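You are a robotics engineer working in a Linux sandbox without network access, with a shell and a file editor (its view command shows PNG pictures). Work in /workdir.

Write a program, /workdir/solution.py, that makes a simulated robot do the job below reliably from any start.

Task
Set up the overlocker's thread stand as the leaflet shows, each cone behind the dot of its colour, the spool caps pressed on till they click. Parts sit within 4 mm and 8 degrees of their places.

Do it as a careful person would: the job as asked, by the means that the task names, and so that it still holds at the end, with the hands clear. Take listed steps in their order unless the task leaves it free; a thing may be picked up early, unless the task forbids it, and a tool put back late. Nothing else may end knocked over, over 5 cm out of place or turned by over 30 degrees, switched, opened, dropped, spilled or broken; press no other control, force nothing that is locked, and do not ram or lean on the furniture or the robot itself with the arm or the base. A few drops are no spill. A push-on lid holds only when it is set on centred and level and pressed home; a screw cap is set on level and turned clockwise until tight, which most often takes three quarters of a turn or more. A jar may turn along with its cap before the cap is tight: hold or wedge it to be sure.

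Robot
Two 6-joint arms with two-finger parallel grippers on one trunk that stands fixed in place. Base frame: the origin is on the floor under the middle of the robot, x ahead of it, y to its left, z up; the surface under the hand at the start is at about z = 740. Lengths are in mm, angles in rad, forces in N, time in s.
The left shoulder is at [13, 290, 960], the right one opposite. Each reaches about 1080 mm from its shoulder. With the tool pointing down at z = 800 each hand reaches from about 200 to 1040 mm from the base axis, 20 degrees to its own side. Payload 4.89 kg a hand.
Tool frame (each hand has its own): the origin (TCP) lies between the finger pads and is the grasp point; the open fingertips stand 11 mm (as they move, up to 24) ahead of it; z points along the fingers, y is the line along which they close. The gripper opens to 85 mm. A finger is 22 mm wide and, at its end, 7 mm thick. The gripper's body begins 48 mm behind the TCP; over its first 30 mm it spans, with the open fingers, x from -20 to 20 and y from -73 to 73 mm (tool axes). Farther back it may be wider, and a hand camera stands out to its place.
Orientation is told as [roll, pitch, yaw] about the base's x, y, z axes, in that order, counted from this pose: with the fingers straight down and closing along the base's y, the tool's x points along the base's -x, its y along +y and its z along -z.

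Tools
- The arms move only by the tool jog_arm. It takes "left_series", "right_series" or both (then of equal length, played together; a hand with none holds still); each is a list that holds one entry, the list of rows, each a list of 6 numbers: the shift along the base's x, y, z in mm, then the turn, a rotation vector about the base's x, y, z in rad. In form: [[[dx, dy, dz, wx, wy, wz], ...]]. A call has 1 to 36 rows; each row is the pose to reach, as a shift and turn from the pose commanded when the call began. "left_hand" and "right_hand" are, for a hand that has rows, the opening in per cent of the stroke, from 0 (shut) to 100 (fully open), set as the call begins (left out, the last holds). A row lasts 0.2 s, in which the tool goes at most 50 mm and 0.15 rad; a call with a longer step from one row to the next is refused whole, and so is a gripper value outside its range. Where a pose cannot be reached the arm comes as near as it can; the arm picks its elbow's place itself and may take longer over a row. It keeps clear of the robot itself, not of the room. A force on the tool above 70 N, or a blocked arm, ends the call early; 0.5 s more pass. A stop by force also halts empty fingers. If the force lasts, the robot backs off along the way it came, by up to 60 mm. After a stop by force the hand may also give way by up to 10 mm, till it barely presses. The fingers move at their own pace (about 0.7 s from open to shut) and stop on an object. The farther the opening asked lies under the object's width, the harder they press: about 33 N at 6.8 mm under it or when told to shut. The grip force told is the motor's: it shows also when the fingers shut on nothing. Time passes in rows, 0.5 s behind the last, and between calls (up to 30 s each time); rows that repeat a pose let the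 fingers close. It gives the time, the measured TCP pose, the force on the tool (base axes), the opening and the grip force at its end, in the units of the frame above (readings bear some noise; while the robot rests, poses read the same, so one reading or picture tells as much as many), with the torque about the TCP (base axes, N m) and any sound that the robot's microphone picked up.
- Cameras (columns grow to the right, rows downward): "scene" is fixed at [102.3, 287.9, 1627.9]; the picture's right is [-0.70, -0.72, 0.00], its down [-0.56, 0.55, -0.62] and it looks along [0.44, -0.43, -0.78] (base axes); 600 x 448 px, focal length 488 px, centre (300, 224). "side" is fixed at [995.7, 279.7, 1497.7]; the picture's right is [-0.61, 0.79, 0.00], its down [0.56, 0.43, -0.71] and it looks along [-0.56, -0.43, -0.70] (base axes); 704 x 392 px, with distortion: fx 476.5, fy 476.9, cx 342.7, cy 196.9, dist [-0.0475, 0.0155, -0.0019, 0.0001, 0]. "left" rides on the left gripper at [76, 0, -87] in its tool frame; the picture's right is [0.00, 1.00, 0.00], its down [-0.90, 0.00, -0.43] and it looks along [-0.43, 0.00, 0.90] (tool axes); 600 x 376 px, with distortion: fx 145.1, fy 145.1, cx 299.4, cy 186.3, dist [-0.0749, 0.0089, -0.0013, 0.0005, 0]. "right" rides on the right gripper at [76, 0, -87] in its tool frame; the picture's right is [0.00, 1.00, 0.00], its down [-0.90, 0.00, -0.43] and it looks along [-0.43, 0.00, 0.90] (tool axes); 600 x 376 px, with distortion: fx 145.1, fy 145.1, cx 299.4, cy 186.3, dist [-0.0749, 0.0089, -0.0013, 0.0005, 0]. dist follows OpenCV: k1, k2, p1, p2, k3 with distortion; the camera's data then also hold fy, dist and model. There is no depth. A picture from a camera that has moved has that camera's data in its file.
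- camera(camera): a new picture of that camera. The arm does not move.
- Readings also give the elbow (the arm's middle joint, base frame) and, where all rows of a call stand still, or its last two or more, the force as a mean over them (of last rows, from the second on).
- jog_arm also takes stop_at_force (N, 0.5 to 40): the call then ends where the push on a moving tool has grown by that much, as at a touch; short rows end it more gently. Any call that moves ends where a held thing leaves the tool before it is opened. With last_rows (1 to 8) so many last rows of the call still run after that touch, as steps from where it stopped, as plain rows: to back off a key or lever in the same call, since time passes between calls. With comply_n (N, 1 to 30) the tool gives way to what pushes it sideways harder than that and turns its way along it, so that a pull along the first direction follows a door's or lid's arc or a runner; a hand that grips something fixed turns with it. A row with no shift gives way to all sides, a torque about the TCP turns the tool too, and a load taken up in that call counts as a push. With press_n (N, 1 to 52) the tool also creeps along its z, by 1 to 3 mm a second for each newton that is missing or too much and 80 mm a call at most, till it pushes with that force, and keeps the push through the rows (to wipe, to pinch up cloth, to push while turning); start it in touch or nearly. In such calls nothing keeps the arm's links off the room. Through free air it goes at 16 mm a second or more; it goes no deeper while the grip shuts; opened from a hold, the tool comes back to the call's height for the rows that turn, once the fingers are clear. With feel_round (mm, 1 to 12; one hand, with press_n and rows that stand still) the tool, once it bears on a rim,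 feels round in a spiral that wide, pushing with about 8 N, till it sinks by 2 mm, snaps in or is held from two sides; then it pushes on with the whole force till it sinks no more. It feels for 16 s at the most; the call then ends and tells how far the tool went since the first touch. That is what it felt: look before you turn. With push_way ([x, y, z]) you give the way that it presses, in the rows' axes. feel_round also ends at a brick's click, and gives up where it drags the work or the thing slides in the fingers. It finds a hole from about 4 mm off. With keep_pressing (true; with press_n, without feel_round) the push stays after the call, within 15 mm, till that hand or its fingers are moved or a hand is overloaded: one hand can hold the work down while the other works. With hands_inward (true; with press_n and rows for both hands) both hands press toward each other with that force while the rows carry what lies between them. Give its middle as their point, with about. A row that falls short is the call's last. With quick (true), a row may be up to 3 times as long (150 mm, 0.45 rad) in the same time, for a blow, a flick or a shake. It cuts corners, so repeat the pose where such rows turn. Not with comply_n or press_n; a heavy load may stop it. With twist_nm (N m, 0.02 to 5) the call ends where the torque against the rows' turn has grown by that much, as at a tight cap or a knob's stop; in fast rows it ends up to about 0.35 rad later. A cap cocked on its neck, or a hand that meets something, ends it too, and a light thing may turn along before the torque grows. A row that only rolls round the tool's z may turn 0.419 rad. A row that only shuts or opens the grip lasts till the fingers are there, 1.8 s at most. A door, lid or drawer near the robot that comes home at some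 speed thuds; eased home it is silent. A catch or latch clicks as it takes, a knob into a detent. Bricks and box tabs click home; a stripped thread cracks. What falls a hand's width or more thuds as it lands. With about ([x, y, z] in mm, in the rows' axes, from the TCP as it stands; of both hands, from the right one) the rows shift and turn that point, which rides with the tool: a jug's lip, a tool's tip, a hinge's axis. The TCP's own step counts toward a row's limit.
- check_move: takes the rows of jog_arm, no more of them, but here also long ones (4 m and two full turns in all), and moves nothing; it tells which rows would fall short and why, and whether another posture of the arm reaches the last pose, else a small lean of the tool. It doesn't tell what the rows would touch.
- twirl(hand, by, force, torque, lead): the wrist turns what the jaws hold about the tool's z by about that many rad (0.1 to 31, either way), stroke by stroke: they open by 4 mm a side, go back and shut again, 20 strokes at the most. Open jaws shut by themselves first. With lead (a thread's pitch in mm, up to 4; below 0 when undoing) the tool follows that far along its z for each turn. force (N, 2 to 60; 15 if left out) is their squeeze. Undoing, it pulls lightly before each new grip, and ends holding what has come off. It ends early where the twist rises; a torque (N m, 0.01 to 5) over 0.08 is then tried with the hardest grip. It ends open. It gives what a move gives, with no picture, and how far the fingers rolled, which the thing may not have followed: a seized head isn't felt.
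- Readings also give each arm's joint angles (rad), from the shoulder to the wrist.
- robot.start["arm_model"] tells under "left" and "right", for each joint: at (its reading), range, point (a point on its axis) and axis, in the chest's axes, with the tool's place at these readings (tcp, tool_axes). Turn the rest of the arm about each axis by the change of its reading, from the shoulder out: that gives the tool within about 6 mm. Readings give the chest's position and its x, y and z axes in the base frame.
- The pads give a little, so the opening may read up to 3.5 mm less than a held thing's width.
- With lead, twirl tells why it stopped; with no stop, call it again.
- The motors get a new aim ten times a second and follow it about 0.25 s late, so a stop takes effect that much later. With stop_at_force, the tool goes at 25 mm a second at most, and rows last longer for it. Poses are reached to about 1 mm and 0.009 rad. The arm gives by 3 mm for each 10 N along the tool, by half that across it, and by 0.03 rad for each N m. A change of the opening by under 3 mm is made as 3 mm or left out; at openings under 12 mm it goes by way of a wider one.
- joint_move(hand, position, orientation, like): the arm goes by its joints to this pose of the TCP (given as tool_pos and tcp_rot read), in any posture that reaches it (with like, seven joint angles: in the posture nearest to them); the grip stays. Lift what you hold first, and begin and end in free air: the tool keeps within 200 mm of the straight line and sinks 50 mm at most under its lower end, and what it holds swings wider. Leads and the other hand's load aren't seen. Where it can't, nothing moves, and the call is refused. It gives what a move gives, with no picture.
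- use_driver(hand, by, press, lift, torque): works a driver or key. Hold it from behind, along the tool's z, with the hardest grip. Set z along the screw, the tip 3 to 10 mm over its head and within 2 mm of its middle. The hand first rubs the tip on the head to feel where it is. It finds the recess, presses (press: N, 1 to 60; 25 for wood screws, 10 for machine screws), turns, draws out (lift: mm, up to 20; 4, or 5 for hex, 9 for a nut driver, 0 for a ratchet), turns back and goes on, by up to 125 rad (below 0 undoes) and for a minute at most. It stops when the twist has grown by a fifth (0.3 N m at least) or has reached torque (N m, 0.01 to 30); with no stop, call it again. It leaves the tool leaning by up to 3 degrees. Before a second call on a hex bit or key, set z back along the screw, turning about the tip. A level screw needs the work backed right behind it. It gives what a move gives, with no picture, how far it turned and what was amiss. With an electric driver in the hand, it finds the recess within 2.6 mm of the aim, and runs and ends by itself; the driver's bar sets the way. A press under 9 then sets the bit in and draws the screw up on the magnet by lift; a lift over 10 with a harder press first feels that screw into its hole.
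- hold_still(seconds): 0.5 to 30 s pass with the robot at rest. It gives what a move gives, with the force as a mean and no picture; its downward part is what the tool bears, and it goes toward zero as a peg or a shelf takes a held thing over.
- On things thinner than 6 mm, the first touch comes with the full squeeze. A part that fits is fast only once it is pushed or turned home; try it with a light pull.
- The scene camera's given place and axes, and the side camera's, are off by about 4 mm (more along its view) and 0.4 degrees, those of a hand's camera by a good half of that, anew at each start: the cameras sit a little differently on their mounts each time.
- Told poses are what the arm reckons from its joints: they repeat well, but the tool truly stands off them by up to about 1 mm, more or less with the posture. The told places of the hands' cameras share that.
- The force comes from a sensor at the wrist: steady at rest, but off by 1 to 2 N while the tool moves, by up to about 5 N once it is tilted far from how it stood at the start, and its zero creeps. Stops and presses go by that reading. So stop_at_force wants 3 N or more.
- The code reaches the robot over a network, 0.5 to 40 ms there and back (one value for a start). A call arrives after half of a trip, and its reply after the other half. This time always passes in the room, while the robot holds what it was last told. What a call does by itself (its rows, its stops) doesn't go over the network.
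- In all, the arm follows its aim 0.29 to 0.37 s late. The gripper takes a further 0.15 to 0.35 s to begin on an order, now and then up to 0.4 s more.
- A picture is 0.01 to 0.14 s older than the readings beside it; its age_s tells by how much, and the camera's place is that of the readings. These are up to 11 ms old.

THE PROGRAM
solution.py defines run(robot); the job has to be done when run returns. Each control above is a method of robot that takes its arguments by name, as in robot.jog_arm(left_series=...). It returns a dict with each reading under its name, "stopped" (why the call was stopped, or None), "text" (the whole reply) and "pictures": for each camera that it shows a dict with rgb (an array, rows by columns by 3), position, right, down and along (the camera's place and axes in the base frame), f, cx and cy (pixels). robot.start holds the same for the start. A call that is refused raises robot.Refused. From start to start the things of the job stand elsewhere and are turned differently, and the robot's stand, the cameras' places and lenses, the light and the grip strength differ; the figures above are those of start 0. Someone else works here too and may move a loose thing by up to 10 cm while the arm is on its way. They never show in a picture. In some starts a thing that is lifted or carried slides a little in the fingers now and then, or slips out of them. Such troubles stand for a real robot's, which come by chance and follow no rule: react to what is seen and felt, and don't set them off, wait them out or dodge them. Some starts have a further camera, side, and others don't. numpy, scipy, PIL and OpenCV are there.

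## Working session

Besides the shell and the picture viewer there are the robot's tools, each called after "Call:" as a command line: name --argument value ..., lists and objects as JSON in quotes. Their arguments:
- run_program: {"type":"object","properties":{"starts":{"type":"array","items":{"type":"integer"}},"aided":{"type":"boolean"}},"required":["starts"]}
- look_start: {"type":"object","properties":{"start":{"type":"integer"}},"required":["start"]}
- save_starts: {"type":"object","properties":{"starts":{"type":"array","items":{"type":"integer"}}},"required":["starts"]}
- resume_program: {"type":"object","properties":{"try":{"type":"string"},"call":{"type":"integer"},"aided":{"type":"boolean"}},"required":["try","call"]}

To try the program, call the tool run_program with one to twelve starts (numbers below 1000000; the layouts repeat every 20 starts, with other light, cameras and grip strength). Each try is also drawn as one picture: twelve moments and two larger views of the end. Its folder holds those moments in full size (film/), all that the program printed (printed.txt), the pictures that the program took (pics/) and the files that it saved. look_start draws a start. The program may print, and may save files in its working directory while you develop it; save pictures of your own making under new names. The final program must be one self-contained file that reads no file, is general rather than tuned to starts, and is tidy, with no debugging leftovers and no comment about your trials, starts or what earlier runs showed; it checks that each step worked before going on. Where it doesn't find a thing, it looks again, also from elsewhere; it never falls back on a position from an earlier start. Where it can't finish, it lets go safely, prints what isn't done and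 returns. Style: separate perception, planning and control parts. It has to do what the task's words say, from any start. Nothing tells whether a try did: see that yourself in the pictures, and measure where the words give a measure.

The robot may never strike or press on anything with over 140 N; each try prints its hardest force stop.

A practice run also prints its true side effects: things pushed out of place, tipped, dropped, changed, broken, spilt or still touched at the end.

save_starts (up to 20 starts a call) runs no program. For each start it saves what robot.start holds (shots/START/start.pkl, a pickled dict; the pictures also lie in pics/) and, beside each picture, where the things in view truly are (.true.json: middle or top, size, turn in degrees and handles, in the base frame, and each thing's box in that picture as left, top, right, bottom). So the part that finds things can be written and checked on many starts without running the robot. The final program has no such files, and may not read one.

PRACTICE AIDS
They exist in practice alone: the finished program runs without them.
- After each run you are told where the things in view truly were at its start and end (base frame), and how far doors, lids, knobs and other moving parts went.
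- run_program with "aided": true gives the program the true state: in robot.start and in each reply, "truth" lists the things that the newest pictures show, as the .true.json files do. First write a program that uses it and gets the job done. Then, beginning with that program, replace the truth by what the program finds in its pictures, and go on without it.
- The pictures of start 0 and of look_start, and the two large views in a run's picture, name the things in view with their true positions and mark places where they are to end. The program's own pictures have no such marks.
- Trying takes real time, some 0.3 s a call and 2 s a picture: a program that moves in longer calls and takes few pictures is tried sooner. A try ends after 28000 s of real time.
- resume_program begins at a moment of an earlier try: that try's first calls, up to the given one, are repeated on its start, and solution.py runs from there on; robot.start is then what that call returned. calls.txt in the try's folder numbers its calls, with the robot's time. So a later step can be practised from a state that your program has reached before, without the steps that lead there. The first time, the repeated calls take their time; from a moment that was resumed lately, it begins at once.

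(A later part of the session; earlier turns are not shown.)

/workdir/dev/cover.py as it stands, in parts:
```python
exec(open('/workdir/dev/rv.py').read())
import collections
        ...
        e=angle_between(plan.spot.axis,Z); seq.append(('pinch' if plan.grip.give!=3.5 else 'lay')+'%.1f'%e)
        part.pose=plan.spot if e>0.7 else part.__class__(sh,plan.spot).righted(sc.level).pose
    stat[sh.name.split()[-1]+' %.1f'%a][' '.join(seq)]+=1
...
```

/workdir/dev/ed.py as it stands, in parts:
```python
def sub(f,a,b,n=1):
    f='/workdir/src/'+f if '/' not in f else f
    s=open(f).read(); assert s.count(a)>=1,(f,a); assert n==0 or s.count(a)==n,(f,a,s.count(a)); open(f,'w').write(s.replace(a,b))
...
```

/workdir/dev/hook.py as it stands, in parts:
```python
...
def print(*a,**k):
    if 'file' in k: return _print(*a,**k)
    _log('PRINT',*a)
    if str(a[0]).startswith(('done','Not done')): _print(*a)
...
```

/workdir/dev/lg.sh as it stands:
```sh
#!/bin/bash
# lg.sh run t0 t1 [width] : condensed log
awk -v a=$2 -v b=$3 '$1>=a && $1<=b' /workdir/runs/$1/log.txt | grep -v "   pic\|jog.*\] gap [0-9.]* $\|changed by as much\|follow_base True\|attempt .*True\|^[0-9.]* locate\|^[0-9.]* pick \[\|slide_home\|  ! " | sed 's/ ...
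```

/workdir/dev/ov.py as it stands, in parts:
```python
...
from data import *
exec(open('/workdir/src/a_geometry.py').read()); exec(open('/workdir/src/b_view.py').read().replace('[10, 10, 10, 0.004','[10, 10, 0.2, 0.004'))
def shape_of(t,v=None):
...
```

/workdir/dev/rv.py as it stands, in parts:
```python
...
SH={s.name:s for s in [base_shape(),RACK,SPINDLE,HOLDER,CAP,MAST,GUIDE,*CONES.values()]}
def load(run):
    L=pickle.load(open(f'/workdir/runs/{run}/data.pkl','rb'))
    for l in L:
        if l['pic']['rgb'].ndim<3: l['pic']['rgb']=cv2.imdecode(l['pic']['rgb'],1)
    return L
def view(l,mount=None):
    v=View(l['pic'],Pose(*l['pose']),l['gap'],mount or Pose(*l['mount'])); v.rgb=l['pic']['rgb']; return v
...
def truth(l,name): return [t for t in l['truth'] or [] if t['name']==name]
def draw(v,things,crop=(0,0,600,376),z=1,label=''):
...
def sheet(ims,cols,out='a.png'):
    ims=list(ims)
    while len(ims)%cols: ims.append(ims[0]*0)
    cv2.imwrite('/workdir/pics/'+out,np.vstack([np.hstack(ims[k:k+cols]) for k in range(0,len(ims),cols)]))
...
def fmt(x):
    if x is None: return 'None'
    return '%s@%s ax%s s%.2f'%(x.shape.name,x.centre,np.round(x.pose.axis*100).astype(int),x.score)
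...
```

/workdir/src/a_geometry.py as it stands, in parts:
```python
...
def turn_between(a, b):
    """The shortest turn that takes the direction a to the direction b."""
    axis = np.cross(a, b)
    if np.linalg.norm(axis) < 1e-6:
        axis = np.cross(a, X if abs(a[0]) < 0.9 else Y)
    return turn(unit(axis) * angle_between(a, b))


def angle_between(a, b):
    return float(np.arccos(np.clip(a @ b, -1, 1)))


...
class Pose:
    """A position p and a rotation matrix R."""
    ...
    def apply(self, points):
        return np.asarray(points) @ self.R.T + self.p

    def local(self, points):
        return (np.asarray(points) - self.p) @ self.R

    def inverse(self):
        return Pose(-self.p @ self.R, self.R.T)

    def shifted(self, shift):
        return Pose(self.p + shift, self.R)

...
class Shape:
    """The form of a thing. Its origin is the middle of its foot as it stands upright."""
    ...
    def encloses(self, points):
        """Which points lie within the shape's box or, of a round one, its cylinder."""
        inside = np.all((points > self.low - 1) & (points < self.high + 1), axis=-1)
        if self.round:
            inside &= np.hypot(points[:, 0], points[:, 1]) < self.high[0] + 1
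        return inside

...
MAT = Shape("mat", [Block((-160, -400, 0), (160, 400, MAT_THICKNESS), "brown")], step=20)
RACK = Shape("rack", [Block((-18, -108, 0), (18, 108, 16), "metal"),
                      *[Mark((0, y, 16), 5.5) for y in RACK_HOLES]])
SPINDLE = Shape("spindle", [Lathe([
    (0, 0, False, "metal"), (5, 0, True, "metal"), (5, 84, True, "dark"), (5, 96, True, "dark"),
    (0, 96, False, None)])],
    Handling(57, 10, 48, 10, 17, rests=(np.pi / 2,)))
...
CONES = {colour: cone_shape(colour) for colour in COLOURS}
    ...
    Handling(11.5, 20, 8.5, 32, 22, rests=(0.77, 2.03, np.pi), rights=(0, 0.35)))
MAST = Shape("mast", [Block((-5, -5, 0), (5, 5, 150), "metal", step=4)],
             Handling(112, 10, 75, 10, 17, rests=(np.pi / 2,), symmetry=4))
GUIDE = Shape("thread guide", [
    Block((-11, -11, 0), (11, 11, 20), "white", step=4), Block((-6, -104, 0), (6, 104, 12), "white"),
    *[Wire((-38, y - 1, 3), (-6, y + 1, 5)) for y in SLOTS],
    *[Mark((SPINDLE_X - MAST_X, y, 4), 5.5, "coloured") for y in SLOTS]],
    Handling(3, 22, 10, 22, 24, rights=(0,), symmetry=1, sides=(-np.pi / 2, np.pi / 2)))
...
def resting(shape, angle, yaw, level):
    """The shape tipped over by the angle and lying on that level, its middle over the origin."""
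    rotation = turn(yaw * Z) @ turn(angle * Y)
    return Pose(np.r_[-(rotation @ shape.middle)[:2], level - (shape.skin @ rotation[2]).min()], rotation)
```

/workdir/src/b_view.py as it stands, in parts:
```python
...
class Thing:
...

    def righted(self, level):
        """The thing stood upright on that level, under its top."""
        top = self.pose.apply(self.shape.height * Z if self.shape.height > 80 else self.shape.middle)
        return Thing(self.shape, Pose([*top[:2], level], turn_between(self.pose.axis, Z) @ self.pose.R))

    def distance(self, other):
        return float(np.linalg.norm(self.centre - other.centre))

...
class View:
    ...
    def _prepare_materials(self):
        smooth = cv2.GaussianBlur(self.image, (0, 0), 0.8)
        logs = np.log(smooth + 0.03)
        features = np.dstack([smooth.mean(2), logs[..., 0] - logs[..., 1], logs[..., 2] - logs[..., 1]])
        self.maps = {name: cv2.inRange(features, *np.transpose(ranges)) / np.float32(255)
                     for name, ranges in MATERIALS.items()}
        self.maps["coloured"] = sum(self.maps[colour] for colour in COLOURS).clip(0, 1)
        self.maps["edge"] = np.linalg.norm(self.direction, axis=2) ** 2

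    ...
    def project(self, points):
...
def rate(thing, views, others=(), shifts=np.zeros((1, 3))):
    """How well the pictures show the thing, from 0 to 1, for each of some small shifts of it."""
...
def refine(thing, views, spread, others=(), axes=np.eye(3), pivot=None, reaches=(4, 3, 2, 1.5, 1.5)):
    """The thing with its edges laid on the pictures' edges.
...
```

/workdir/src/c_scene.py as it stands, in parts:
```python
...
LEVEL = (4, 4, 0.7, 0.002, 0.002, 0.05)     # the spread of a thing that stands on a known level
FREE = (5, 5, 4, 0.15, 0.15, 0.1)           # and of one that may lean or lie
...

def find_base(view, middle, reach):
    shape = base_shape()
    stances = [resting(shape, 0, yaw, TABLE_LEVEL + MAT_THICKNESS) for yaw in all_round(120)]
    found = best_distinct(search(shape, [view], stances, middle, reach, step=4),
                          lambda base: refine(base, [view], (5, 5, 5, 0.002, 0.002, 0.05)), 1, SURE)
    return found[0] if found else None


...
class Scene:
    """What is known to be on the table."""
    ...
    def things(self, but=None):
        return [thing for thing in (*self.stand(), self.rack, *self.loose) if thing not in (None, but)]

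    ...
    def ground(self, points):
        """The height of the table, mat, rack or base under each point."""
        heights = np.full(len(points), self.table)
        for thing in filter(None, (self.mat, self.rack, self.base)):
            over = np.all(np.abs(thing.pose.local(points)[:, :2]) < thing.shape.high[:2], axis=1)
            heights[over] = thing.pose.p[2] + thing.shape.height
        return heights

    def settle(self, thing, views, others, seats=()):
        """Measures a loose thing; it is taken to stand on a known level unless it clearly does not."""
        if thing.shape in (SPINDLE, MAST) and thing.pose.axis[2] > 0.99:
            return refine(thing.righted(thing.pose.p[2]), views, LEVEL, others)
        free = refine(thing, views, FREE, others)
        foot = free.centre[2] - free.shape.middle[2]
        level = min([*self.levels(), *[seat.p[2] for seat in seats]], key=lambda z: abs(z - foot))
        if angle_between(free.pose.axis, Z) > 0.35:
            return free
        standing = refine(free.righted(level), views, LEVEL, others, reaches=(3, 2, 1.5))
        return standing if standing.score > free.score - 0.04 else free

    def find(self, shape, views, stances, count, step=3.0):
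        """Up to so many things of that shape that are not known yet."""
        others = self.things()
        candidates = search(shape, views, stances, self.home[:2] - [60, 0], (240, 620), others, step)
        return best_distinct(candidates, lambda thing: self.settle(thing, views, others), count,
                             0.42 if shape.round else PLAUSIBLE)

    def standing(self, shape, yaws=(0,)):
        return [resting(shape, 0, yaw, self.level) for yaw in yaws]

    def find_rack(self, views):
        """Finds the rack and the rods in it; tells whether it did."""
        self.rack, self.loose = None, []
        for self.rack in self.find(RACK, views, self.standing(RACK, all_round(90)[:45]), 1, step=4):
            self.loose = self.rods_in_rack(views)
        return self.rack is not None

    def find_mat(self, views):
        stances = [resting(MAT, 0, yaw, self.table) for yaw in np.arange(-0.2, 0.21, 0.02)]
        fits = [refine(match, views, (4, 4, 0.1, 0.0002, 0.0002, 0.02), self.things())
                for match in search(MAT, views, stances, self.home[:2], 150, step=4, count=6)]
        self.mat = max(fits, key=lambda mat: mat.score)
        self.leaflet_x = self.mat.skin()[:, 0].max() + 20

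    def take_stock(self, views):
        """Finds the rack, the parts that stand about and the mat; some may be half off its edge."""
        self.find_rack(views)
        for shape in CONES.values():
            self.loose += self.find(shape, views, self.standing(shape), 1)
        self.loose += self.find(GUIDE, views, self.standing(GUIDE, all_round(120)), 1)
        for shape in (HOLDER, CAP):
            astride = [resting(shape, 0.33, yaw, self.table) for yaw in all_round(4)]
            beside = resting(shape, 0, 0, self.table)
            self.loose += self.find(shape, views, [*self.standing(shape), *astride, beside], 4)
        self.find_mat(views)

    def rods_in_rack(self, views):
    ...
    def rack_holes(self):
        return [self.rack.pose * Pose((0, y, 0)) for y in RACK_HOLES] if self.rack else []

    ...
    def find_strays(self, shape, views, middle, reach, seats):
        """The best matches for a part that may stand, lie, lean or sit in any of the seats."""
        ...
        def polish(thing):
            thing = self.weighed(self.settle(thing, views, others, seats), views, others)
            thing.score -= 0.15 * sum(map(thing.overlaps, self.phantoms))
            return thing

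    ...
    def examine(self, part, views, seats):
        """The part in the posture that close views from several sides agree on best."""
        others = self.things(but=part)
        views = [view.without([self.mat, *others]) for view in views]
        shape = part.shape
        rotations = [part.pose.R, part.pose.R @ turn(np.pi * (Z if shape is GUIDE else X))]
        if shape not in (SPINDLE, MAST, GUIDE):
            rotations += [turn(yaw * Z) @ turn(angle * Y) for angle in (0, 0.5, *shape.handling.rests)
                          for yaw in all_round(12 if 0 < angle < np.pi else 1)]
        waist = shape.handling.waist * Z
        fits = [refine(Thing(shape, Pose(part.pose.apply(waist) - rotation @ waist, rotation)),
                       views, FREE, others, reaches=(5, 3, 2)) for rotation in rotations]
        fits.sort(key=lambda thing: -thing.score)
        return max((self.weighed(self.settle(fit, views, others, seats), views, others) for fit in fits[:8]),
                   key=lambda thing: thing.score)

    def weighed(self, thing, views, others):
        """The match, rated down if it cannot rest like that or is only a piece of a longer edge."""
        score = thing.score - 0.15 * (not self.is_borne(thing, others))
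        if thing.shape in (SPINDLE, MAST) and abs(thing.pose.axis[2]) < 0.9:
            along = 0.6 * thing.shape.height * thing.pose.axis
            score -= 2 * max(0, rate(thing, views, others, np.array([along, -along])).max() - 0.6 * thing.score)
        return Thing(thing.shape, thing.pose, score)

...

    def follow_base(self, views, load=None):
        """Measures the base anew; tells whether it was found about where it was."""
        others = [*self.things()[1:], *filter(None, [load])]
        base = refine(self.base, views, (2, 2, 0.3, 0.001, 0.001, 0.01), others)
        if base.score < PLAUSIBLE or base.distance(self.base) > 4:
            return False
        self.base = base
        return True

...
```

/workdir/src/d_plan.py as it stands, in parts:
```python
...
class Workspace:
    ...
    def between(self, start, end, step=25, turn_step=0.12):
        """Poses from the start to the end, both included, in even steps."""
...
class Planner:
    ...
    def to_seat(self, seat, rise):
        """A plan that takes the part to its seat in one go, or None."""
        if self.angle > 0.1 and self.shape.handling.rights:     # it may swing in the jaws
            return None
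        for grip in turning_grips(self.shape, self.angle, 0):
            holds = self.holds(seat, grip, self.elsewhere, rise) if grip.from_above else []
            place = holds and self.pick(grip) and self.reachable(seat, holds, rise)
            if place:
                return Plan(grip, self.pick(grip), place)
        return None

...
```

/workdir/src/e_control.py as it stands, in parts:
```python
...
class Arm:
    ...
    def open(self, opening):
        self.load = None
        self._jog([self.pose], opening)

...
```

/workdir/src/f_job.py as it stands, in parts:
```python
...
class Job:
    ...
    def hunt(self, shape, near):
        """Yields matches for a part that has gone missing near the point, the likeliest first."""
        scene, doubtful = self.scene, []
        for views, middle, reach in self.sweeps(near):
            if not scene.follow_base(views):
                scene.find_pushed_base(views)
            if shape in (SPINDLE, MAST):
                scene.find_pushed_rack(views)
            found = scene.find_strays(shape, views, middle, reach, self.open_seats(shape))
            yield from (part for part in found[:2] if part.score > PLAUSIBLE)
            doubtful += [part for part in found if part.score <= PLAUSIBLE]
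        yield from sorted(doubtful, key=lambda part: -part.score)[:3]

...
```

Call:
run_program --starts '[3,25,26,27]' --aided true

```text
start 3: the program ran to its end; ended at 1436 s after 897 calls; force stops 0; side effects: none; picture: runs/014_start3/film.png
truly, at the start (base frame, mm): thread stand base middle [495.0, -40.0, 761.0], turned -90.0 degrees; spindle middle [545.0, 325.0, 797.0], turned -90.0 degrees; cone holder middle [290.0, -307.0, 762.0], turned -179.0 degrees; overlocker cone middle [345.0, 170.0, 782.0], turned -90.0 degrees; spindle middle [545.0, 280.0, 797.0], turned -90.0 degrees; cone holder middle [549.0, -389.0, 762.0], turned -147.0 degrees; overlocker cone middle [470.0, 249.0, 782.0], turned -5.0 degrees; spindle middle [545.0, 235.0, 797.0], turned -90.0 degrees; cone holder middle [368.0, -247.0, 762.0], turned -12.0 degrees; overlocker cone middle [445.0, 160.0, 782.0], turned -90.0 degrees; spindle middle [545.0, 190.0, 797.0], turned -90.0 degrees; cone holder middle [396.0, -399.0, 762.0], turned -123.0 degrees; overlocker cone middle [330.0, 243.0, 782.0], turned 18.0 degrees; square mast middle [545.0, 145.0, 824.0], turned -90.0 degrees; thread guide middle [364.0, 19.0, 759.0], turned -90.0 degrees; spool cap middle [500.0, -240.0, 760.0], turned -90.0 degrees
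truly, at the end (base frame, mm): thread stand base middle [495.0, -40.0, 761.0], turned -90.0 degrees; spindle middle [451.0, 114.0, 754.0], turned -37.0 degrees; cone holder middle [487.0, -136.0, 786.0], turned -162.0 degrees; overlocker cone middle [345.0, 170.0, 782.0], turned -90.0 degrees; spindle middle [487.0, -136.0, 803.0], turned -90.0 degrees; cone holder middle [487.0, -72.0, 786.0], turned -127.0 degrees; overlocker cone middle [488.0, -8.0, 810.0], turned -10.0 degrees; spindle middle [487.0, -72.0, 803.0], turned -88.0 degrees; cone holder middle [368.0, -247.0, 762.0], turned -12.0 degrees; overlocker cone middle [488.0, -72.0, 810.0], turned -89.0 degrees; spindle middle [487.0, -8.0, 803.0], turned -90.0 degrees; cone holder middle [487.0, -8.0, 786.0], turned -47.0 degrees; overlocker cone middle [487.0, -135.0, 810.0], turned 18.0 degrees; square mast middle [531.0, -40.0, 830.0], turned -91.0 degrees; thread guide middle [511.0, -40.0, 899.0], turned -90.0 degrees; spool cap middle [500.0, -240.0, 760.0], turned -90.0 degrees
Not done: spindle at +96 mm along the base
Not done: cone holder at +96 mm along the base
Not done: yellow cone at +96 mm along the base
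Not done: spool cap at +96 mm along the base
done 14/18 clock 1436 cpu 165 calls 881 pics 236 taps {'mast': 1}

start 25: the program ran to its end; ended at 1391 s after 807 calls; force stops 0; side effects: none; picture: runs/014_start25/film.png
truly, at the start (base frame, mm): thread stand base middle [545.0, -40.0, 761.0], turned -90.0 degrees; spindle middle [595.0, 325.0, 797.0], turned -90.0 degrees; cone holder middle [327.0, -301.0, 760.0], turned 73.0 degrees; overlocker cone middle [395.0, 170.0, 782.0], turned -90.0 degrees; spindle middle [595.0, 280.0, 797.0], turned -90.0 degrees; cone holder middle [606.0, -390.0, 762.0], turned 78.0 degrees; overlocker cone middle [482.0, 236.0, 782.0], turned 127.0 degrees; spindle middle [595.0, 235.0, 797.0], turned -90.0 degrees; cone holder middle [369.0, -386.0, 762.0], turned -26.0 degrees; overlocker cone middle [506.0, 145.0, 782.0], turned 43.0 degrees; spindle middle [595.0, 190.0, 797.0], turned -90.0 degrees; cone holder middle [497.0, -361.0, 762.0], turned 121.0 degrees; overlocker cone middle [395.0, 260.0, 782.0], turned -90.0 degrees; square mast middle [595.0, 145.0, 824.0], turned -90.0 degrees; thread guide middle [401.0, -40.0, 759.0], turned -90.0 degrees; spool cap middle [550.0, -240.0, 760.0], turned -90.0 degrees
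truly, at the end (base frame, mm): thread stand base middle [545.0, -40.0, 761.0], turned -90.0 degrees; spindle middle [537.0, -136.0, 803.0], turned -90.0 degrees; cone holder middle [327.0, -301.0, 760.0], turned 72.0 degrees; overlocker cone middle [395.0, 170.0, 782.0], turned -90.0 degrees; spindle middle [423.0, -229.0, 754.0], turned 87.0 degrees; cone holder middle [537.0, -136.0, 786.0], turned 38.0 degrees; overlocker cone middle [482.0, 236.0, 782.0], turned 127.0 degrees; cone holder middle [538.0, -71.0, 786.0], turned -39.0 degrees; overlocker cone middle [538.0, -72.0, 810.0], turned 40.0 degrees; spindle middle [602.0, 194.0, 797.0], turned -96.0 degrees; cone holder middle [497.0, -361.0, 762.0], turned 121.0 degrees; overlocker cone middle [537.0, -136.0, 810.0], turned -90.0 degrees; square mast middle [581.0, -40.0, 830.0], turned -90.0 degrees; thread guide middle [562.0, -40.0, 899.0], turned -91.0 degrees; spool cap middle [550.0, -240.0, 760.0], turned -90.0 degrees; spool cap middle [537.0, -136.0, 848.0], turned -60.0 degrees
Not done: spindle at +32 mm along the base
Not done: spindle at +96 mm along the base
Not done: cone holder at +96 mm along the base
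Not done: cone holder at +32 mm along the base
Not done: green cone at +32 mm along the base
Not done: yellow cone at +96 mm along the base
Not done: spool cap at +96 mm along the base
Not done: spool cap at +32 mm along the base
done 10/18 clock 1391 cpu 198 calls 801 pics 228 taps {}

start 26: the program ran to its end; ended at 1395 s after 856 calls; force stops 0; side effects: none; picture: runs/014_start26/film.png
truly, at the start (base frame, mm): thread stand base middle [745.0, 10.0, 761.0], turned -90.0 degrees; spindle middle [795.0, 375.0, 797.0], turned -90.0 degrees; cone holder middle [626.0, -205.0, 762.0], turned 141.0 degrees; overlocker cone middle [595.0, 220.0, 782.0], turned -90.0 degrees; spindle middle [795.0, 330.0, 797.0], turned -90.0 degrees; cone holder middle [606.0, -333.0, 762.0], turned -158.0 degrees; overlocker cone middle [705.0, 290.0, 782.0], turned 46.0 degrees; spindle middle [795.0, 285.0, 797.0], turned -90.0 degrees; cone holder middle [759.0, -356.0, 762.0], turned 139.0 degrees; overlocker cone middle [695.0, 210.0, 782.0], turned -90.0 degrees; spindle middle [795.0, 240.0, 797.0], turned -90.0 degrees; cone holder middle [524.0, -265.0, 759.0], turned 61.0 degrees; overlocker cone middle [595.0, 310.0, 782.0], turned -90.0 degrees; square mast middle [795.0, 195.0, 824.0], turned -90.0 degrees; thread guide middle [601.0, 10.0, 759.0], turned -90.0 degrees; spool cap middle [750.0, -190.0, 760.0], turned -90.0 degrees
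truly, at the end (base frame, mm): thread stand base middle [745.0, 10.0, 761.0], turned -90.0 degrees; spindle middle [737.0, -183.0, 754.0], turned 109.0 degrees; cone holder middle [737.0, -86.0, 786.0], turned 156.0 degrees; overlocker cone middle [595.0, 220.0, 782.0], turned -90.0 degrees; spindle middle [737.0, -86.0, 803.0], turned -89.0 degrees; cone holder middle [736.0, 42.0, 786.0], turned -158.0 degrees; overlocker cone middle [736.0, 42.0, 810.0], turned -31.0 degrees; spindle middle [737.0, -22.0, 803.0], turned -89.0 degrees; cone holder middle [791.0, -196.0, 762.0], turned -145.0 degrees; overlocker cone middle [737.0, -21.0, 810.0], turned -90.0 degrees; spindle middle [737.0, 42.0, 803.0], turned -90.0 degrees; cone holder middle [737.0, -22.0, 786.0], turned -177.0 degrees; overlocker cone middle [737.0, -86.0, 810.0], turned -90.0 degrees; square mast middle [781.0, 10.0, 830.0], turned 180.0 degrees; thread guide middle [761.0, 10.0, 899.0], turned -90.0 degrees; spool cap middle [753.0, -201.0, 760.0], turned -94.0 degrees
Not done: spindle at +96 mm along the base
Not done: cone holder at +96 mm along the base
Not done: yellow cone at +96 mm along the base
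Not done: spool cap at +96 mm along the base
done 14/18 clock 1395 cpu 178 calls 844 pics 225 taps {'spindle': 8}

start 27: the program ran to its end; ended at 1298 s after 760 calls; force stops 0; side effects: none; picture: runs/014_start27/film.png
truly, at the start (base frame, mm): thread stand base middle [645.0, 10.0, 761.0], turned -90.0 degrees; spindle middle [695.0, 375.0, 797.0], turned -90.0 degrees; cone holder middle [558.0, -246.0, 762.0], turned 10.0 degrees; overlocker cone middle [495.0, 220.0, 782.0], turned -90.0 degrees; spindle middle [695.0, 330.0, 797.0], turned -90.0 degrees; cone holder middle [474.0, -257.0, 762.0], turned 100.0 degrees; overlocker cone middle [585.0, 300.0, 782.0], turned -90.0 degrees; spindle middle [695.0, 285.0, 797.0], turned -90.0 degrees; cone holder middle [738.0, -359.0, 762.0], turned -94.0 degrees; overlocker cone middle [595.0, 210.0, 782.0], turned -90.0 degrees; spindle middle [695.0, 240.0, 797.0], turned -90.0 degrees; cone holder middle [546.0, -367.0, 762.0], turned 169.0 degrees; overlocker cone middle [498.0, 324.0, 782.0], turned 8.0 degrees; square mast middle [695.0, 195.0, 824.0], turned -90.0 degrees; thread guide middle [501.0, 10.0, 759.0], turned -90.0 degrees; spool cap middle [650.0, -190.0, 760.0], turned -90.0 degrees
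truly, at the end (base frame, mm): thread stand base middle [645.0, 10.0, 761.0], turned -90.0 degrees; spindle middle [637.0, -86.0, 803.0], turned -90.0 degrees; cone holder middle [558.0, -246.0, 762.0], turned 10.0 degrees; overlocker cone middle [494.0, 223.0, 782.0], turned -88.0 degrees; spindle middle [637.0, -22.0, 803.0], turned -90.0 degrees; cone holder middle [637.0, -87.0, 786.0], turned 101.0 degrees; overlocker cone middle [637.0, 42.0, 810.0], turned -90.0 degrees; spindle middle [613.0, 249.0, 754.0], turned -91.0 degrees; cone holder middle [637.0, -22.0, 786.0], turned -64.0 degrees; overlocker cone middle [638.0, -22.0, 810.0], turned -94.0 degrees; spindle middle [637.0, 42.0, 803.0], turned -120.0 degrees; overlocker cone middle [503.0, 183.0, 769.0], turned -67.0 degrees; square mast middle [681.0, 10.0, 830.0], turned -89.0 degrees; thread guide middle [662.0, 10.0, 899.0], turned -91.0 degrees; spool cap middle [650.0, -190.0, 760.0], turned -90.0 degrees; spool cap middle [637.0, -22.0, 848.0], turned -105.0 degrees
Not done: spindle at +96 mm along the base
Not done: cone holder at +96 mm along the base
Not done: blue cone at -96 mm along the base
Not done: yellow cone at +96 mm along the base
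Not done: spool cap at +96 mm along the base
Not done: spool cap at -96 mm along the base
done 12/18 clock 1298 cpu 190 calls 752 pics 208 taps {}
```

```bash
cd /workdir; for r in 3 25 26 27; do echo == $r; grep PRINT runs/014_start$r/log.txt | grep -v "Not done" | sed 's/ mm along the base//; s/PRINT //' | cut -c1-150; done
```

```text
== 3
117.9 FAULT spindle row 16 of 36 [475.0, 138.1, 872.0]
123.8 spindle at -96: the spindle slipped out of the left hand
227.6 spindle at -96: no spindle was found
274.1 FAULT spindle row 22 of 27 [482.0, -56.2, 905.9]
281.2 spindle at -32: the spindle slipped out of the left hand
454.4 spindle at +96: no spindle was found
539.1 spindle at +96: no spindle was found
613.1 spindle at +96: no spindle was found
634.4 FAULT cone holder row 20 of 33 [406.6, -158.6, 855.7]
641.1 cone holder at +32: the cone holder slipped out of the right hand
712.2 FAULT cone holder row 3 of 30 [548.8, -388.9, 856.9]
716.1 cone holder at -32: the cone holder slipped out of the right hand
921.8 FAULT spool cap row 10 of 29 [582.5, -232.6, 861.1]
926.5 spool cap at +32: the spool cap slipped out of the right hand
1060.3 FAULT spool cap row 4 of 12 [503.0, -300.2, 860.9]
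1063.7 spool cap at -32: the spool cap slipped out of the right hand
1219.8 FAULT spool cap row 9 of 19 [526.3, -205.7, 860.5]
1224.3 spool cap at -96: the spool cap slipped out of the right hand
1337.1 FAULT thread guide row 9 of 23 [406.3, -0.8, 851.4]
1341.6 thread guide at +0: the thread guide slipped out of the left hand
1383.0 thread guide at +0: the fingers met something over the thread guide
1436.4 done 14/18 clock 1436 cpu 165 calls 881 pics 236 taps {'mast': 1}
== 25
152.2 FAULT spindle row 13 of 30 [525.6, 123.2, 907.2]
157.6 spindle at -32: the spindle slipped out of the left hand
283.8 spindle at -32: no spindle was found
325.4 FAULT spindle row 3 of 22 [595.2, 190.4, 932.6]
329.2 spindle at +32: the spindle slipped out of the left hand
396.6 spindle at +32: no spindle was found
469.7 spindle at +32: no spindle was found
577.0 spindle at +32: the spindle is no longer there
637.3 spindle at +32: the spindle is no longer there
758.5 spindle at +32: no spindle was found
866.6 spindle at +96: no spindle was found
974.4 spindle at +96: no spindle was found
1044.4 spindle at +96: no spindle was found
1157.4 red cone at -32: the red cone is no longer there
1200.1 FAULT red cone row 2 of 24 [504.9, 150.1, 862.4]
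1203.3 red cone at -32: the red cone slipped out of the left hand
1390.8 done 10/18 clock 1391 cpu 198 calls 801 pics 228 taps {}
== 26
123.0 FAULT spindle row 6 of 35 [755.7, 311.7, 877.8]
127.1 spindle at -96: the spindle slipped out of the left hand
235.2 spindle at -96: the spindle does not show in its seat
305.8 spindle at -96: no spindle was found
462.2 spindle at +96: no spindle was found
514.6 spindle at +96: no spindle was found
568.0 spindle at +96: no spindle was found
621.0 FAULT cone holder row 22 of 30 [741.3, -97.5, 891.6]
628.6 cone holder at -32: the cone holder slipped out of the right hand
673.1 cone holder at -32: no cone holder was found
846.6 FAULT green cone row 11 of 25 [717.7, 186.6, 880.2]
851.7 green cone at +32: the green cone slipped out of the left hand
966.9 FAULT spool cap row 1 of 22 [748.6, -248.8, 829.1]
970.0 spool cap at -32: the spool cap slipped out of the right hand
1040.3 spool cap at -96: the fingers met something over the spool cap
1046.4 spool cap at -96: the spool cap is no longer there
1085.4 spool cap at -96: the fingers met something over the spool cap
1135.5 FAULT mast row 6 of 19 [791.0, 149.7, 959.5]
1139.6 mast at +0: the mast slipped out of the left hand
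1248.6 mast at +0: no mast was found
1331.9 FAULT thread guide row 1 of 24 [619.8, 9.1, 810.6]
1335.0 thread guide at +0: the thread guide slipped out of the left hand
1395.0 done 14/18 clock 1395 cpu 178 calls 844 pics 225 taps {'spindle': 8}
== 27
181.8 FAULT spindle row 4 of 22 [673.6, 253.7, 878.6]
185.5 spindle at +32: the spindle slipped out of the left hand
247.2 spindle at +32: no spindle was found
270.8 spindle at +32: the fingers met something over the spindle
408.8 spindle at +96: no spindle was found
503.8 spindle at +96: no spindle was found
554.2 spindle at +96: no spindle was found
679.5 FAULT blue cone row 18 of 36 [568.5, 118.8, 881.7]
686.1 blue cone at -96: the blue cone slipped out of the left hand
794.6 blue cone at -96: no blue cone was found
870.0 blue cone at -96: no blue cone was found
920.2 blue cone at -96: no blue cone was found
937.4 red cone at -32: the red cone is no longer there
1046.6 FAULT spool cap row 14 of 30 [681.4, -140.0, 860.2]
1052.3 spool cap at +32: the spool cap slipped out of the right hand
1209.9 FAULT thread guide row 9 of 24 [548.1, 10.1, 853.0]
1214.5 thread guide at +0: the thread guide slipped out of the left hand
1298.1 done 12/18 clock 1298 cpu 190 calls 752 pics 208 taps {}
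```

```bash
cd /workdir && for a in "3 120 230" "25 155 285" "26 125 306" "27 183 272"; do set -- $a; echo == $1; dev/lg.sh 014_start$1 $2 $3 330 | grep -v "check \|landing\|to_mat\|to_seat\|measure_load\|find_pushed"| sed 's/spindle@//g' | head -14; done
```

```text
== 3
123.8 PRINT spindle at -96: the spindle slipped out of the left hand
136.5 find_strays -> [[473.9 128.8 797.1] ax[0 0 100] s0.29 (err [-0.1 -0.2 0.1] tilt 0), [628.6 -74.2 788.1] ax[0 0 100] s0.15 (err [154.6 -203.2 -8.9] tilt 0)]
151.8 find_strays -> [[660. -93.7 778.8] ax[33 -74 -58] s0.20 (err [186. -222.7 -18.2] tilt 0), [659.4 -105.7 783.1] ax[45 -71 -55] s0.19 (err [185.4 -234.7 -13.9] tilt 0), [472.7 128.1 788.3] ax[0 0 100] s0.18 (err [-1.3 -0.9 -8.7] tilt 0)]
171.9 find_strays -> []
195.3 examine -> [473.5 129.3 795.9] ax[0 0 100] s0.29 (err [-0.5 0.3 -1.1] tilt 0)
211.2 examine -> [661.1 -90.5 779.2] ax[21 -79 -57] s-0.02 (err [187.1 -219.5 -17.8] tilt 0)
227.6 examine -> [663. -104.6 781.2] ax[40 -74 -54] s-0.08 (err [189. -233.6 -15.8] tilt 0)
227.6 PRINT spindle at -96: no spindle was found
== 25
157.6 PRINT spindle at -32: the spindle slipped out of the left hand
170.2 find_strays -> [[523.7 109.9 788.8] ax[0 0 100] s0.21 (err [0.7 -0.1 -8.2] tilt 0)]
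185.7 find_strays -> [[713. -90.9 783.6] ax[34 -78 -53] s0.61 (err [176. 45.1 -19.4] tilt 0), [723.9 -66.2 779.6] ax[39 -74 -55] s0.19 (err [186.9 69.8 -23.4] tilt 0)]
207.0 examine -> [711. -91.5 782.2] ax[25 -84 -49] s-0.12 (err [174. 44.5 -20.8] tilt 0)
224.2 find_strays -> [[724.4 -38.9 779. ] ax[48 72 -49] s0.19 (err [187.4 97.1 -24. ] tilt 0)]
248.3 examine -> [523.7 110.2 789.3] ax[0 0 100] s0.13 (err [0.7 0.2 -7.7] tilt 0)
265.4 examine -> [724.4 -38.6 776.2] ax[41 76 -50] s-0.08 (err [187.4 97.4 -26.8] tilt 0)
283.8 examine -> [725.3 -67.8 780.2] ax[-41 74 54] s-0.13 (err [188.3 68.2 -22.8] tilt 0)
283.8 PRINT spindle at -32: no spindle was found
== 26
127.1 PRINT spindle at -96: the spindle slipped out of the left hand
140.2 find_strays -> [[732.1 357.4 763.7] ax[-32 93 -16] s0.45 (err [-0.9 -4.6 9.7] tilt 90), [733.3 362.3 750. ] ax[-37 93 1] s0.38 (err [0.3 0.3 -4. ] tilt 90), [732.6 361.9 776.9] ax[-29 78 -56] s0.21 (err [-0.4 -0.1 22.9] tilt 90)]
157.8 examine -> [733.1 358.5 758.7] ax[-35 93 -11] s0.39 (err [0.1 -3.5 4.7] tilt 90)
161.1 measure [[733.4 358.6 758.4] ax[-35 92 -14] s0.50 (err [0.4 -3.4 4.4] tilt 90)] -> True
164.9 measure [[733.4 358.5 759.1] ax[-35 92 -15] s0.42 (err [0.4 -3.5 5.1] tilt 90)] -> True
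167.3 measure [[733.3 358.4 759.3] ax[-35 93 -15] s0.38 (err [0.3 -3.6 5.3] tilt 90)] -> True
183.7 short 12.6 [737.3 -86.5 815. ] ax[0 0 100] s0.00 (err [-3.7 -3.5 -6. ] tilt 10)
189.9 short 13.6 [737.3 -85.9 816. ] ax[0 0 100] s0.00 (err [-2.7 -2.9 -5. ] tilt 8)
195.6 short 13.8 [736.3 -87.2 816.2] ax[0 0 100] s0.00 (err [-2.7 -3.2 -4.8] tilt 8)
199.8 short 13.6 [738.8 -85.5 816. ] ax[0 0 100] s0.00 (err [-3.2 -3.5 -5. ] tilt 8)
203.9 short 13.6 [737.4 -87.9 816.1] ax[0 0 100] s0.00 (err [-2.6 -3.9 -4.9] tilt 8)
208.1 short 13.6 [737.1 -84.5 816.1] ax[0 0 100] s0.00 (err [-2.9 -3.5 -4.9] tilt 9)
212.3 short 13.3 [738.9 -87. 815.8] ax[0 0 100] s0.00 (err [-3.1 -4. -5.2] tilt 9)
218.0 short 13.5 [735.8 -86.5 816. ] ax[0 0 100] s0.00 (err [-3.2 -3.5 -5. ] tilt 9)
== 27
185.5 PRINT spindle at +32: the spindle slipped out of the left hand
198.0 find_strays -> [[668.2 247.2 796.5] ax[0 0 100] s0.38 (err [1.2 -0.8 -0.5] tilt 0)]
215.0 examine -> [668.3 247.1 795.8] ax[0 0 100] s0.33 (err [1.3 -0.9 -1.2] tilt 0)
227.3 find_strays -> []
247.2 find_strays -> []
247.2 PRINT spindle at +32: no spindle was found
265.8 measure [[695.8 239.3 795.7] ax[0 0 100] s0.94 (err [0.8 -0.7 -1.3] tilt 0)] -> True
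268.7 measure [[695.6 239.4 795.3] ax[0 0 100] s0.80 (err [0.6 -0.6 -1.7] tilt 0)] -> True
270.8 PRINT spindle at +32: the fingers met something over the spindle
```

```bash
cd /workdir && for a in "3 170 196" "25 224 249" "26 140 168" "27 198 216"; do set -- $a; awk -v a=$2 -v b=$3 '$1>=a && $1<=b && $2=="pic"{printf "%s ",$3} END{print ""}' runs/014_start$1/log.txt; done; cat > /tmp/t7.py <<'E'
exec(open('dev/rv.py').read())
import re
def pics(run,t0,t1): return [int(l.split()[2]) for l in open(f'runs/{run}/log.txt') if ' pic ' in l and t0<=float(l.split()[0])<=t1]
ims=[]
for run,t0,t1,p in (('014_start3',172,196,(474,129,797)),('014_start25',225,249,(523,110,797)),('014_start26',141,158,(733,362,754)),('014_start27',199,216,(667,248,797))):
    L=load(run)
    for i in pics(run,t0,t1)[-3:]:
        v=view(L[i]); c=v.project(np.array(p,float)).astype(int); x0,y0=np.clip(c[0]-70,0,460),np.clip(c[1]-50,0,276)
        ims.append(draw(v,[],(x0,y0,x0+140,y0+100),3,i))
sheet(ims,3)
E
python /tmp/t7.py
```

```text
27 28 29 30 
35 36 37 38 
21 22 23 24 25 26 27 
31 32 33 34 
```

View /workdir/pics/a.png

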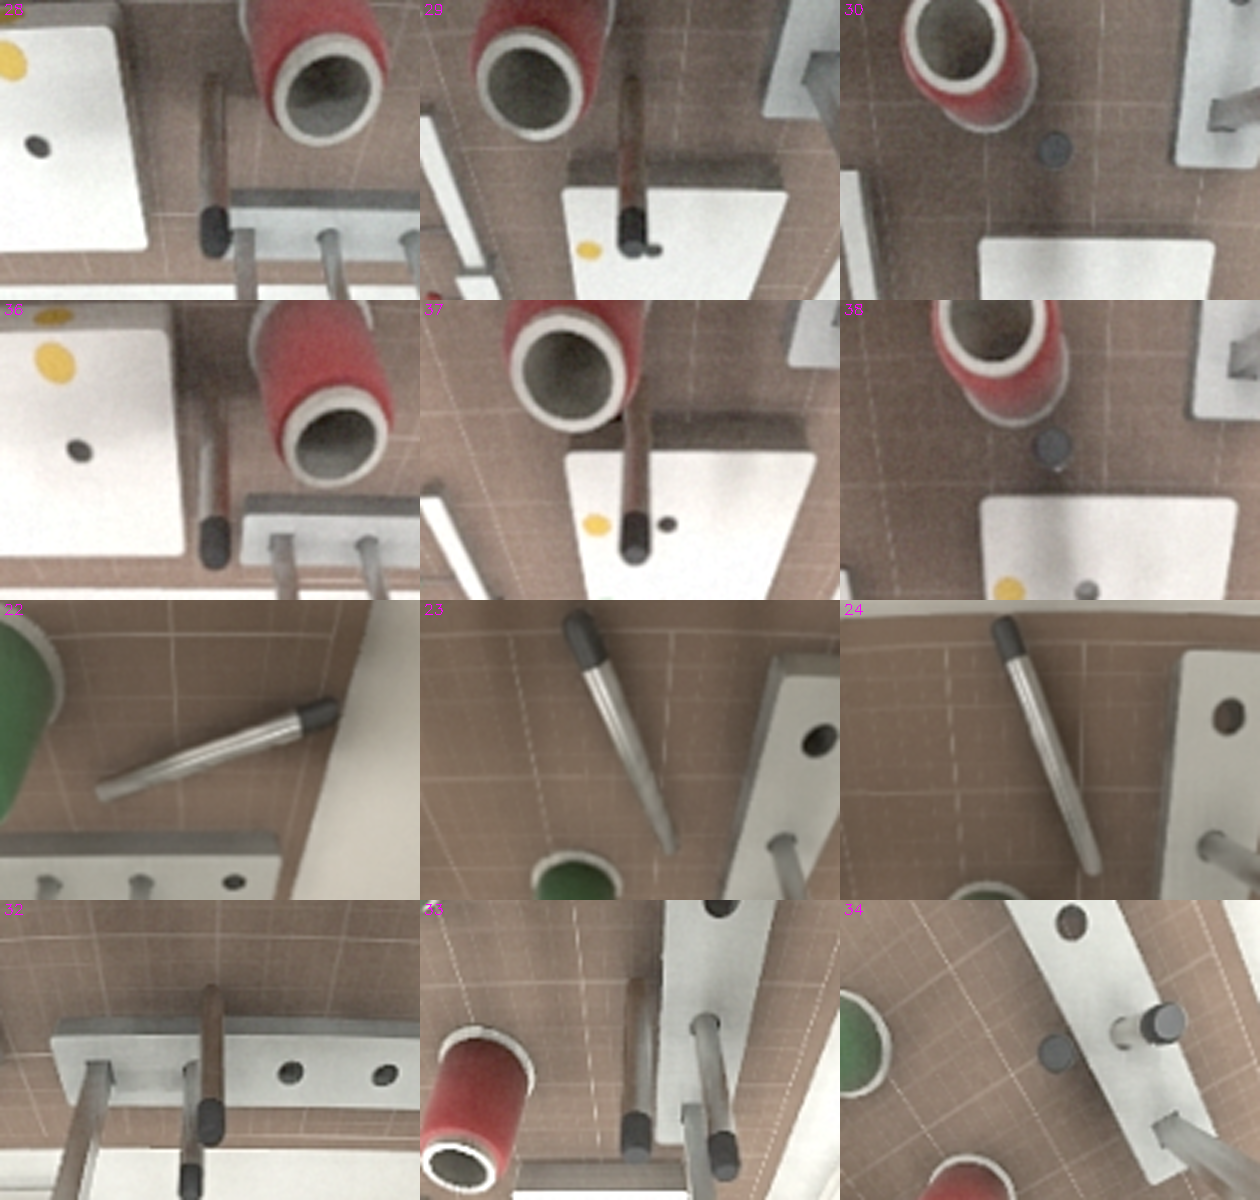

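```bash
cd /workdir && cat > /tmp/e6.py <<'E'
exec(open('dev/ed.py').read())
between('c_scene.py','    def settle(','    def find(self','''    def settle(self, thing, views, others, seats=()):
        """Measures a loose thing; it is taken to rest squarely unless it clearly leans on something."""
        shape = thing.shape
        if shape in RODS and thing.pose.axis[2] > 0.99:
            holes = [hole for hole in (*seats, *self.rack_holes()) if np.linalg.norm((hole.p - thing.pose.p)[:2]) < 7]
            level = holes[0].p[2] if holes else self.ground(thing.pose.p[None])[0]
            return refine(thing.laid(0, level), views, LEVEL, others)
        free = refine(thing, views, FREE, others)
        free.score -= 0.15 * (not self.leans(free, others))
        angle, skin = angle_between(free.pose.axis, Z), free.skin()
        rest = min((0, *shape.handling.rests) if shape.handling else (0,), key=lambda rest: abs(rest - angle))
        if abs(rest - angle) > 0.35:
            return free
        levels = [*np.unique(self.ground(skin)), *[seat.p[2] for seat in seats if rest == 0]]
        level = min(levels if self.mat else (self.level, self.table), key=lambda z: abs(z - skin[:, 2].min()))
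        square = refine(free.laid(rest, level), views, LEVEL, others, reaches=(3, 2, 1.5))
        return square if square.score > free.score - 0.04 else free

    def leans(self, thing, others):
        """Whether the thing lies across an edge or against another thing, without being sunk in the ground."""
        skin = thing.skin()[::3]
        heights = skin[:, 2] - self.ground(skin)
        if thing.pose.axis[2] < 0.98 and (heights < -2.5).mean() > 0.08:
            return False
        if np.ptp(skin[:, 2] - heights) > 5 and heights.min() < 3:
            return True
        return any(other.shape.encloses(other.pose.local(skin - drop * Z)).any()
                   for other in others if other not in (self.base, self.rack) for drop in (0, 3))

''')
between('c_scene.py','    def weighed(','    def follow_base(','')
sub('c_scene.py','self.weighed(self.settle(thing, views, others, seats), views, others)','cut_short(self.settle(thing, views, others, seats), views, others)')
sub('c_scene.py','self.weighed(self.settle(fit, views, others, seats), views, others)','cut_short(self.settle(fit, views, others, seats), views, others)')
sub('c_scene.py','def find_base(','''def cut_short(thing, views, others):
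    """The match, rated down if it is a lying rod that is only a piece of some longer edge."""
    if thing.shape not in RODS or abs(thing.pose.axis[2]) > 0.9:
        return thing
    along = 0.6 * thing.shape.height * thing.pose.axis
    beyond = rate(thing, views, others, np.array([along, -along])).max()
    return Thing(thing.shape, thing.pose, thing.score - 2 * max(0, beyond - 0.6 * thing.score))


def find_base(''')
sub('c_scene.py','''        self.find_rack(views)
        for shape in CONES''','''        self.find_rack(views)
        self.find_mat(views)
        for shape in CONES''')
sub('c_scene.py','''*astride, beside], 4)
        self.find_mat(views)
''','''*astride, beside], 4)
''')
sub('c_scene.py','Finds the rack, the parts that stand about and the mat; some may be half off its edge.','Finds the rack, the mat and the parts that stand on it or half off its edge.')
sub('c_scene.py','levels if self.mat else (self.level, self.table)','levels')
sub('c_scene.py','''        heights = np.full(len(points), self.table)
''','''        heights = np.full(len(points), self.table if self.mat else self.level)
''')
between('b_view.py','    def righted(self, level):','    def distance(','''    def laid(self, angle, level):
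        """The thing put on that level at that angle from upright; an upright rod keeps its top's place."""
        axis = self.pose.axis
        if angle:
            pose = resting(self.shape, angle, np.arctan2(axis[1], axis[0]), level).shifted(self.centre * [1, 1, 0])
            return Thing(self.shape, pose)
        top = self.pose.apply(self.shape.height * Z if self.shape in RODS else self.shape.middle)
        return Thing(self.shape, Pose([*top[:2], level], turn_between(axis, Z) @ self.pose.R))

''')
sub('a_geometry.py','GUIDE = Shape(','RODS = (SPINDLE, MAST)\nGUIDE = Shape(')
for f in ('c_scene.py','f_job.py'): sub(f,'(SPINDLE, MAST)','RODS',0)
sub('a_geometry.py','(0, 0, False, "metal"), (5, 0, True, "metal")','(0, 0, False, "steel"), (5, 0, True, "steel")')
sub('a_geometry.py','(5, 5, 150), "metal"','(5, 5, 150), "steel"')
sub('b_view.py','''        self.maps["edge"] =''','''        self.maps["steel"] = np.maximum(self.maps["metal"], 0.7 * self.maps["brown"])   # it mirrors the mat
        self.maps["edge"] =''')
sub('d_plan.py','''        if self.angle > 0.1 and self.shape.handling.rights:     # it may swing in the jaws
            return None
''','''        if self.angle > 0.1 and not (self.shape in RODS and abs(self.angle - np.pi / 2) < 0.02):
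            return None     # its pose in the jaws would be too uncertain
''')
sub('dev/cover.py','.righted(sc.level)','.laid(0,sc.level)')
E
python /tmp/e6.py; cat >> dev/rv.py <<'E'
def pics(run,t0,t1): return [int(l.split()[2]) for l in open(f'/workdir/runs/{run}/log.txt') if ' pic ' in l and t0<=float(l.split()[0])<=t1]
def scene_of(run,l,but=None):
    T=things(l); sc=Scene(T[0]); k=[t.shape for t in T].index(RACK)
    sc.fitted=[(t.shape,T[0].pose.inverse()*t.pose) for t in T[1:k]]; sc.rack=T[k]; sc.loose=T[k+1:]
    m=[x for x in open(f'/workdir/runs/{run}/log.txt') if 'stock mat@' in x][-1].split('[')[1].split(']')[0].split()
    sc.mat=Thing(MAT,Pose((float(m[0]),float(m[1]),sc.level-9))); sc.leaflet_x=sc.mat.pose.p[0]+180
    return sc
TN={'base':'thread stand base','mast':'square mast'}
def err(x,l):
    n=x.shape.name; n=TN.get(n,'overlocker cone' if n.endswith(' cone') else n)
    T=[t for ll in l for t in truth(ll,n)]
    if not T: return ''
    c=x.pose.apply([-19,0,10]) if x.shape is GUIDE else x.centre
    t=min(T,key=lambda t:np.linalg.norm(c-t['centre'])); return ' err%s t%s'%(c-t['centre'],t['tilt'])
E
cat > dev/hunts.py <<'E'
"""replays the first sweep after each drop / loss: hunts.py run..."""
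exec(open('/workdir/dev/rv.py').read())
for run in sys.argv[1:]:
    L=load(run); lines=open(f'/workdir/runs/{run}/log.txt').read().split('\n'); pend=None; P=[]; pos=None
    for x in lines:
        if '   jog' in x: pos=np.array(eval(x[x.index('['):x.index(']')+1]))
        if ' pic ' in x: P.append(int(x.split()[2]))
        if 'PRINT' in x and ('slipped' in x or 'does not show' in x): pend=(x.split(': the ')[1].split(' slipped')[0].split(' does')[0],pos)
        if 'find_strays' in x and pend:
            l=[L[i] for i in P[-3:]]; sc=scene_of(run,l[-1]); V=[view(a) for a in l]; t=time.time()
            F=sc.find_strays(SH[pend[0]],V,pend[1][:2],(170,220),[])
            print(run[4:],x.split()[0],P[-3:],'%.0fs'%(time.time()-t),' | '.join(fmt(f)+err(f,l) for f in F[:3]).replace('  ',' ')); pend=None
E
(python dev/hunts.py 014_start3 014_start25 > /tmp/h1.txt 2>&1 &); python dev/hunts.py 014_start26 014_start27 > /tmp/h2.txt 2>&1; sleep 8; cat /tmp/h1.txt /tmp/h2.txt | sed 's/| [a-z ]*@/| /g' | cut -c1-270
```

```text
start3 136.5 [19, 20, 21] 5s spindle@[473.9 128.8 797.1] ax[ 0  0 100] s0.38 err[-0.1 -0.2 0.1] t0 | [628.6 -74.2 788.1] ax[ 0  0 100] s0.15 err[ 154.6 -203.2  -8.9] t0
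start3 293.7 [45, 46, 47] 4s spindle@[448.2 116.5 754.1] ax[-64 -77  0] s0.30 err[2.2 0.5 0.1] t90
start3 653.6 [109, 110, 111] 4s cone holder@[ 410. -149.9 761.9] ax[ 0  0 100] s0.64 err[-0.  0.1 -0.1] t0 | [245.5 -46.7 754.5] ax[ 35 78 -52] s0.29 err[-164.5 103.3  -7.5] t0
start3 728.8 [123, 124, 125] 3s cone holder@[ 548.7 -389.  762.1] ax[ 0  0 100] s0.68 err[-0.3 0.  0.1] t0
start3 939.6 [157, 158, 159] 3s spool cap@[ 639.7 -221.7 751.4] ax[  0  0 -100] s0.96 err[139.7 18.3 -8.6] t0
start3 1076.6 [177, 178, 179] 7s spool cap@[ 447.7 -324.4 760.8] ax[  0  0 -100] s0.68 err[-52.3 -84.4  0.8] t0
start3 1237.0 [200, 201, 202] 7s spool cap@[ 614.8 -170.4 750.6] ax[  0  0 -100] s0.74 err[114.8 69.6 -9.4] t0
start3 1354.2 [220, 221, 222] 8s thread guide@[406.5 -1.3 758.8] ax[ 0  0 100] s0.76 err[-0.5 0.6 -0.2] t0 | [408.3 24.2 782.3] ax[ 0  0 100] s0.15 err[39.3 26.3 23.3] t0
start25 170.2 [24, 25, 26] 6s spindle@[523.8 110. 797.8] ax[ 0  0 100] s0.30 err[0.8 0. 0.8] t0
start25 342.4 [53, 54, 55] 4s spindle@[492. 113.9 755.1] ax[-88 -48  0] s0.17 err[-3.  0.9 1.1] t90
start25 1215.2 [197, 198, 199] 8s red cone@[495.5 143.5 782.5] ax[ 0  0 100] s0.67 err[ 1.5 -0.5 0.5] t0
start26 140.2 [19, 20, 21] 6s spindle@[734.2 360.9 753.6] ax[-38 93  0] s0.53 err[ 1.2 -1.1 -0.4] t90 | [733.5 360.5 768.6] ax[-32 86 -39] s0.31 err[ 0.5 -1.5 14.6] t90
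start26 248.5 [33, 34, 35] 5s 
start26 641.3 [98, 99, 100] 3s 
start26 864.2 [133, 134, 135] 7s green cone@[720. 180.8 782. ] ax[ 0  0 100] s0.70 err[-0. -0.2 -0. ] t0
start26 982.9 [152, 153, 154] 6s spool cap@[ 748.7 -249.4 758.2] ax[  0  0 -100] s0.78 err[ -4.3 -48.4 -1.8] t0
start26 1152.7 [182, 183, 184] 8s 
start26 1347.9 [214, 215, 216] 7s thread guide@[618.7  9.5 758. ] ax[ 0  0 100] s0.73 err[-0.3 -0.4 -1. ] t0 | [530.6  9.6 760.7] ax[11 -3 99] s0.26 err[-50.5 -0.6 -0.4] t0
start27 198.0 [29, 30, 31] 11s spindle@[668.2 247.2 796.5] ax[ 0  0 100] s0.47 err[ 1.2 -0.8 -0.5] t0 | [516.8 343.7 770.1] ax[-90 18 -40] s0.17 err[-150.2  95.7 -26.9] t0
start27 698.8 [108, 109, 110] 9s blue cone@[492.6 107. 769.1] ax[-100  7  -7] s0.31 err[-1.4 0. -7.9] t106
start27 1065.1 [167, 168, 169] 5s spool cap@[ 663.7 -153.3 760. ] ax[  0  0 -100] s0.65 err[13.7 36.7 0. ] t0
start27 1227.5 [194, 195, 196] 7s thread guide@[551.1  6.8 758.6] ax[ 0  0 100] s0.78 err[ 0.1 -0.4 -0.4] t0 | [555.1  9.9 783.4] ax[ 0  0 100] s0.23 err[42.1 3.2 24.4] t0
```

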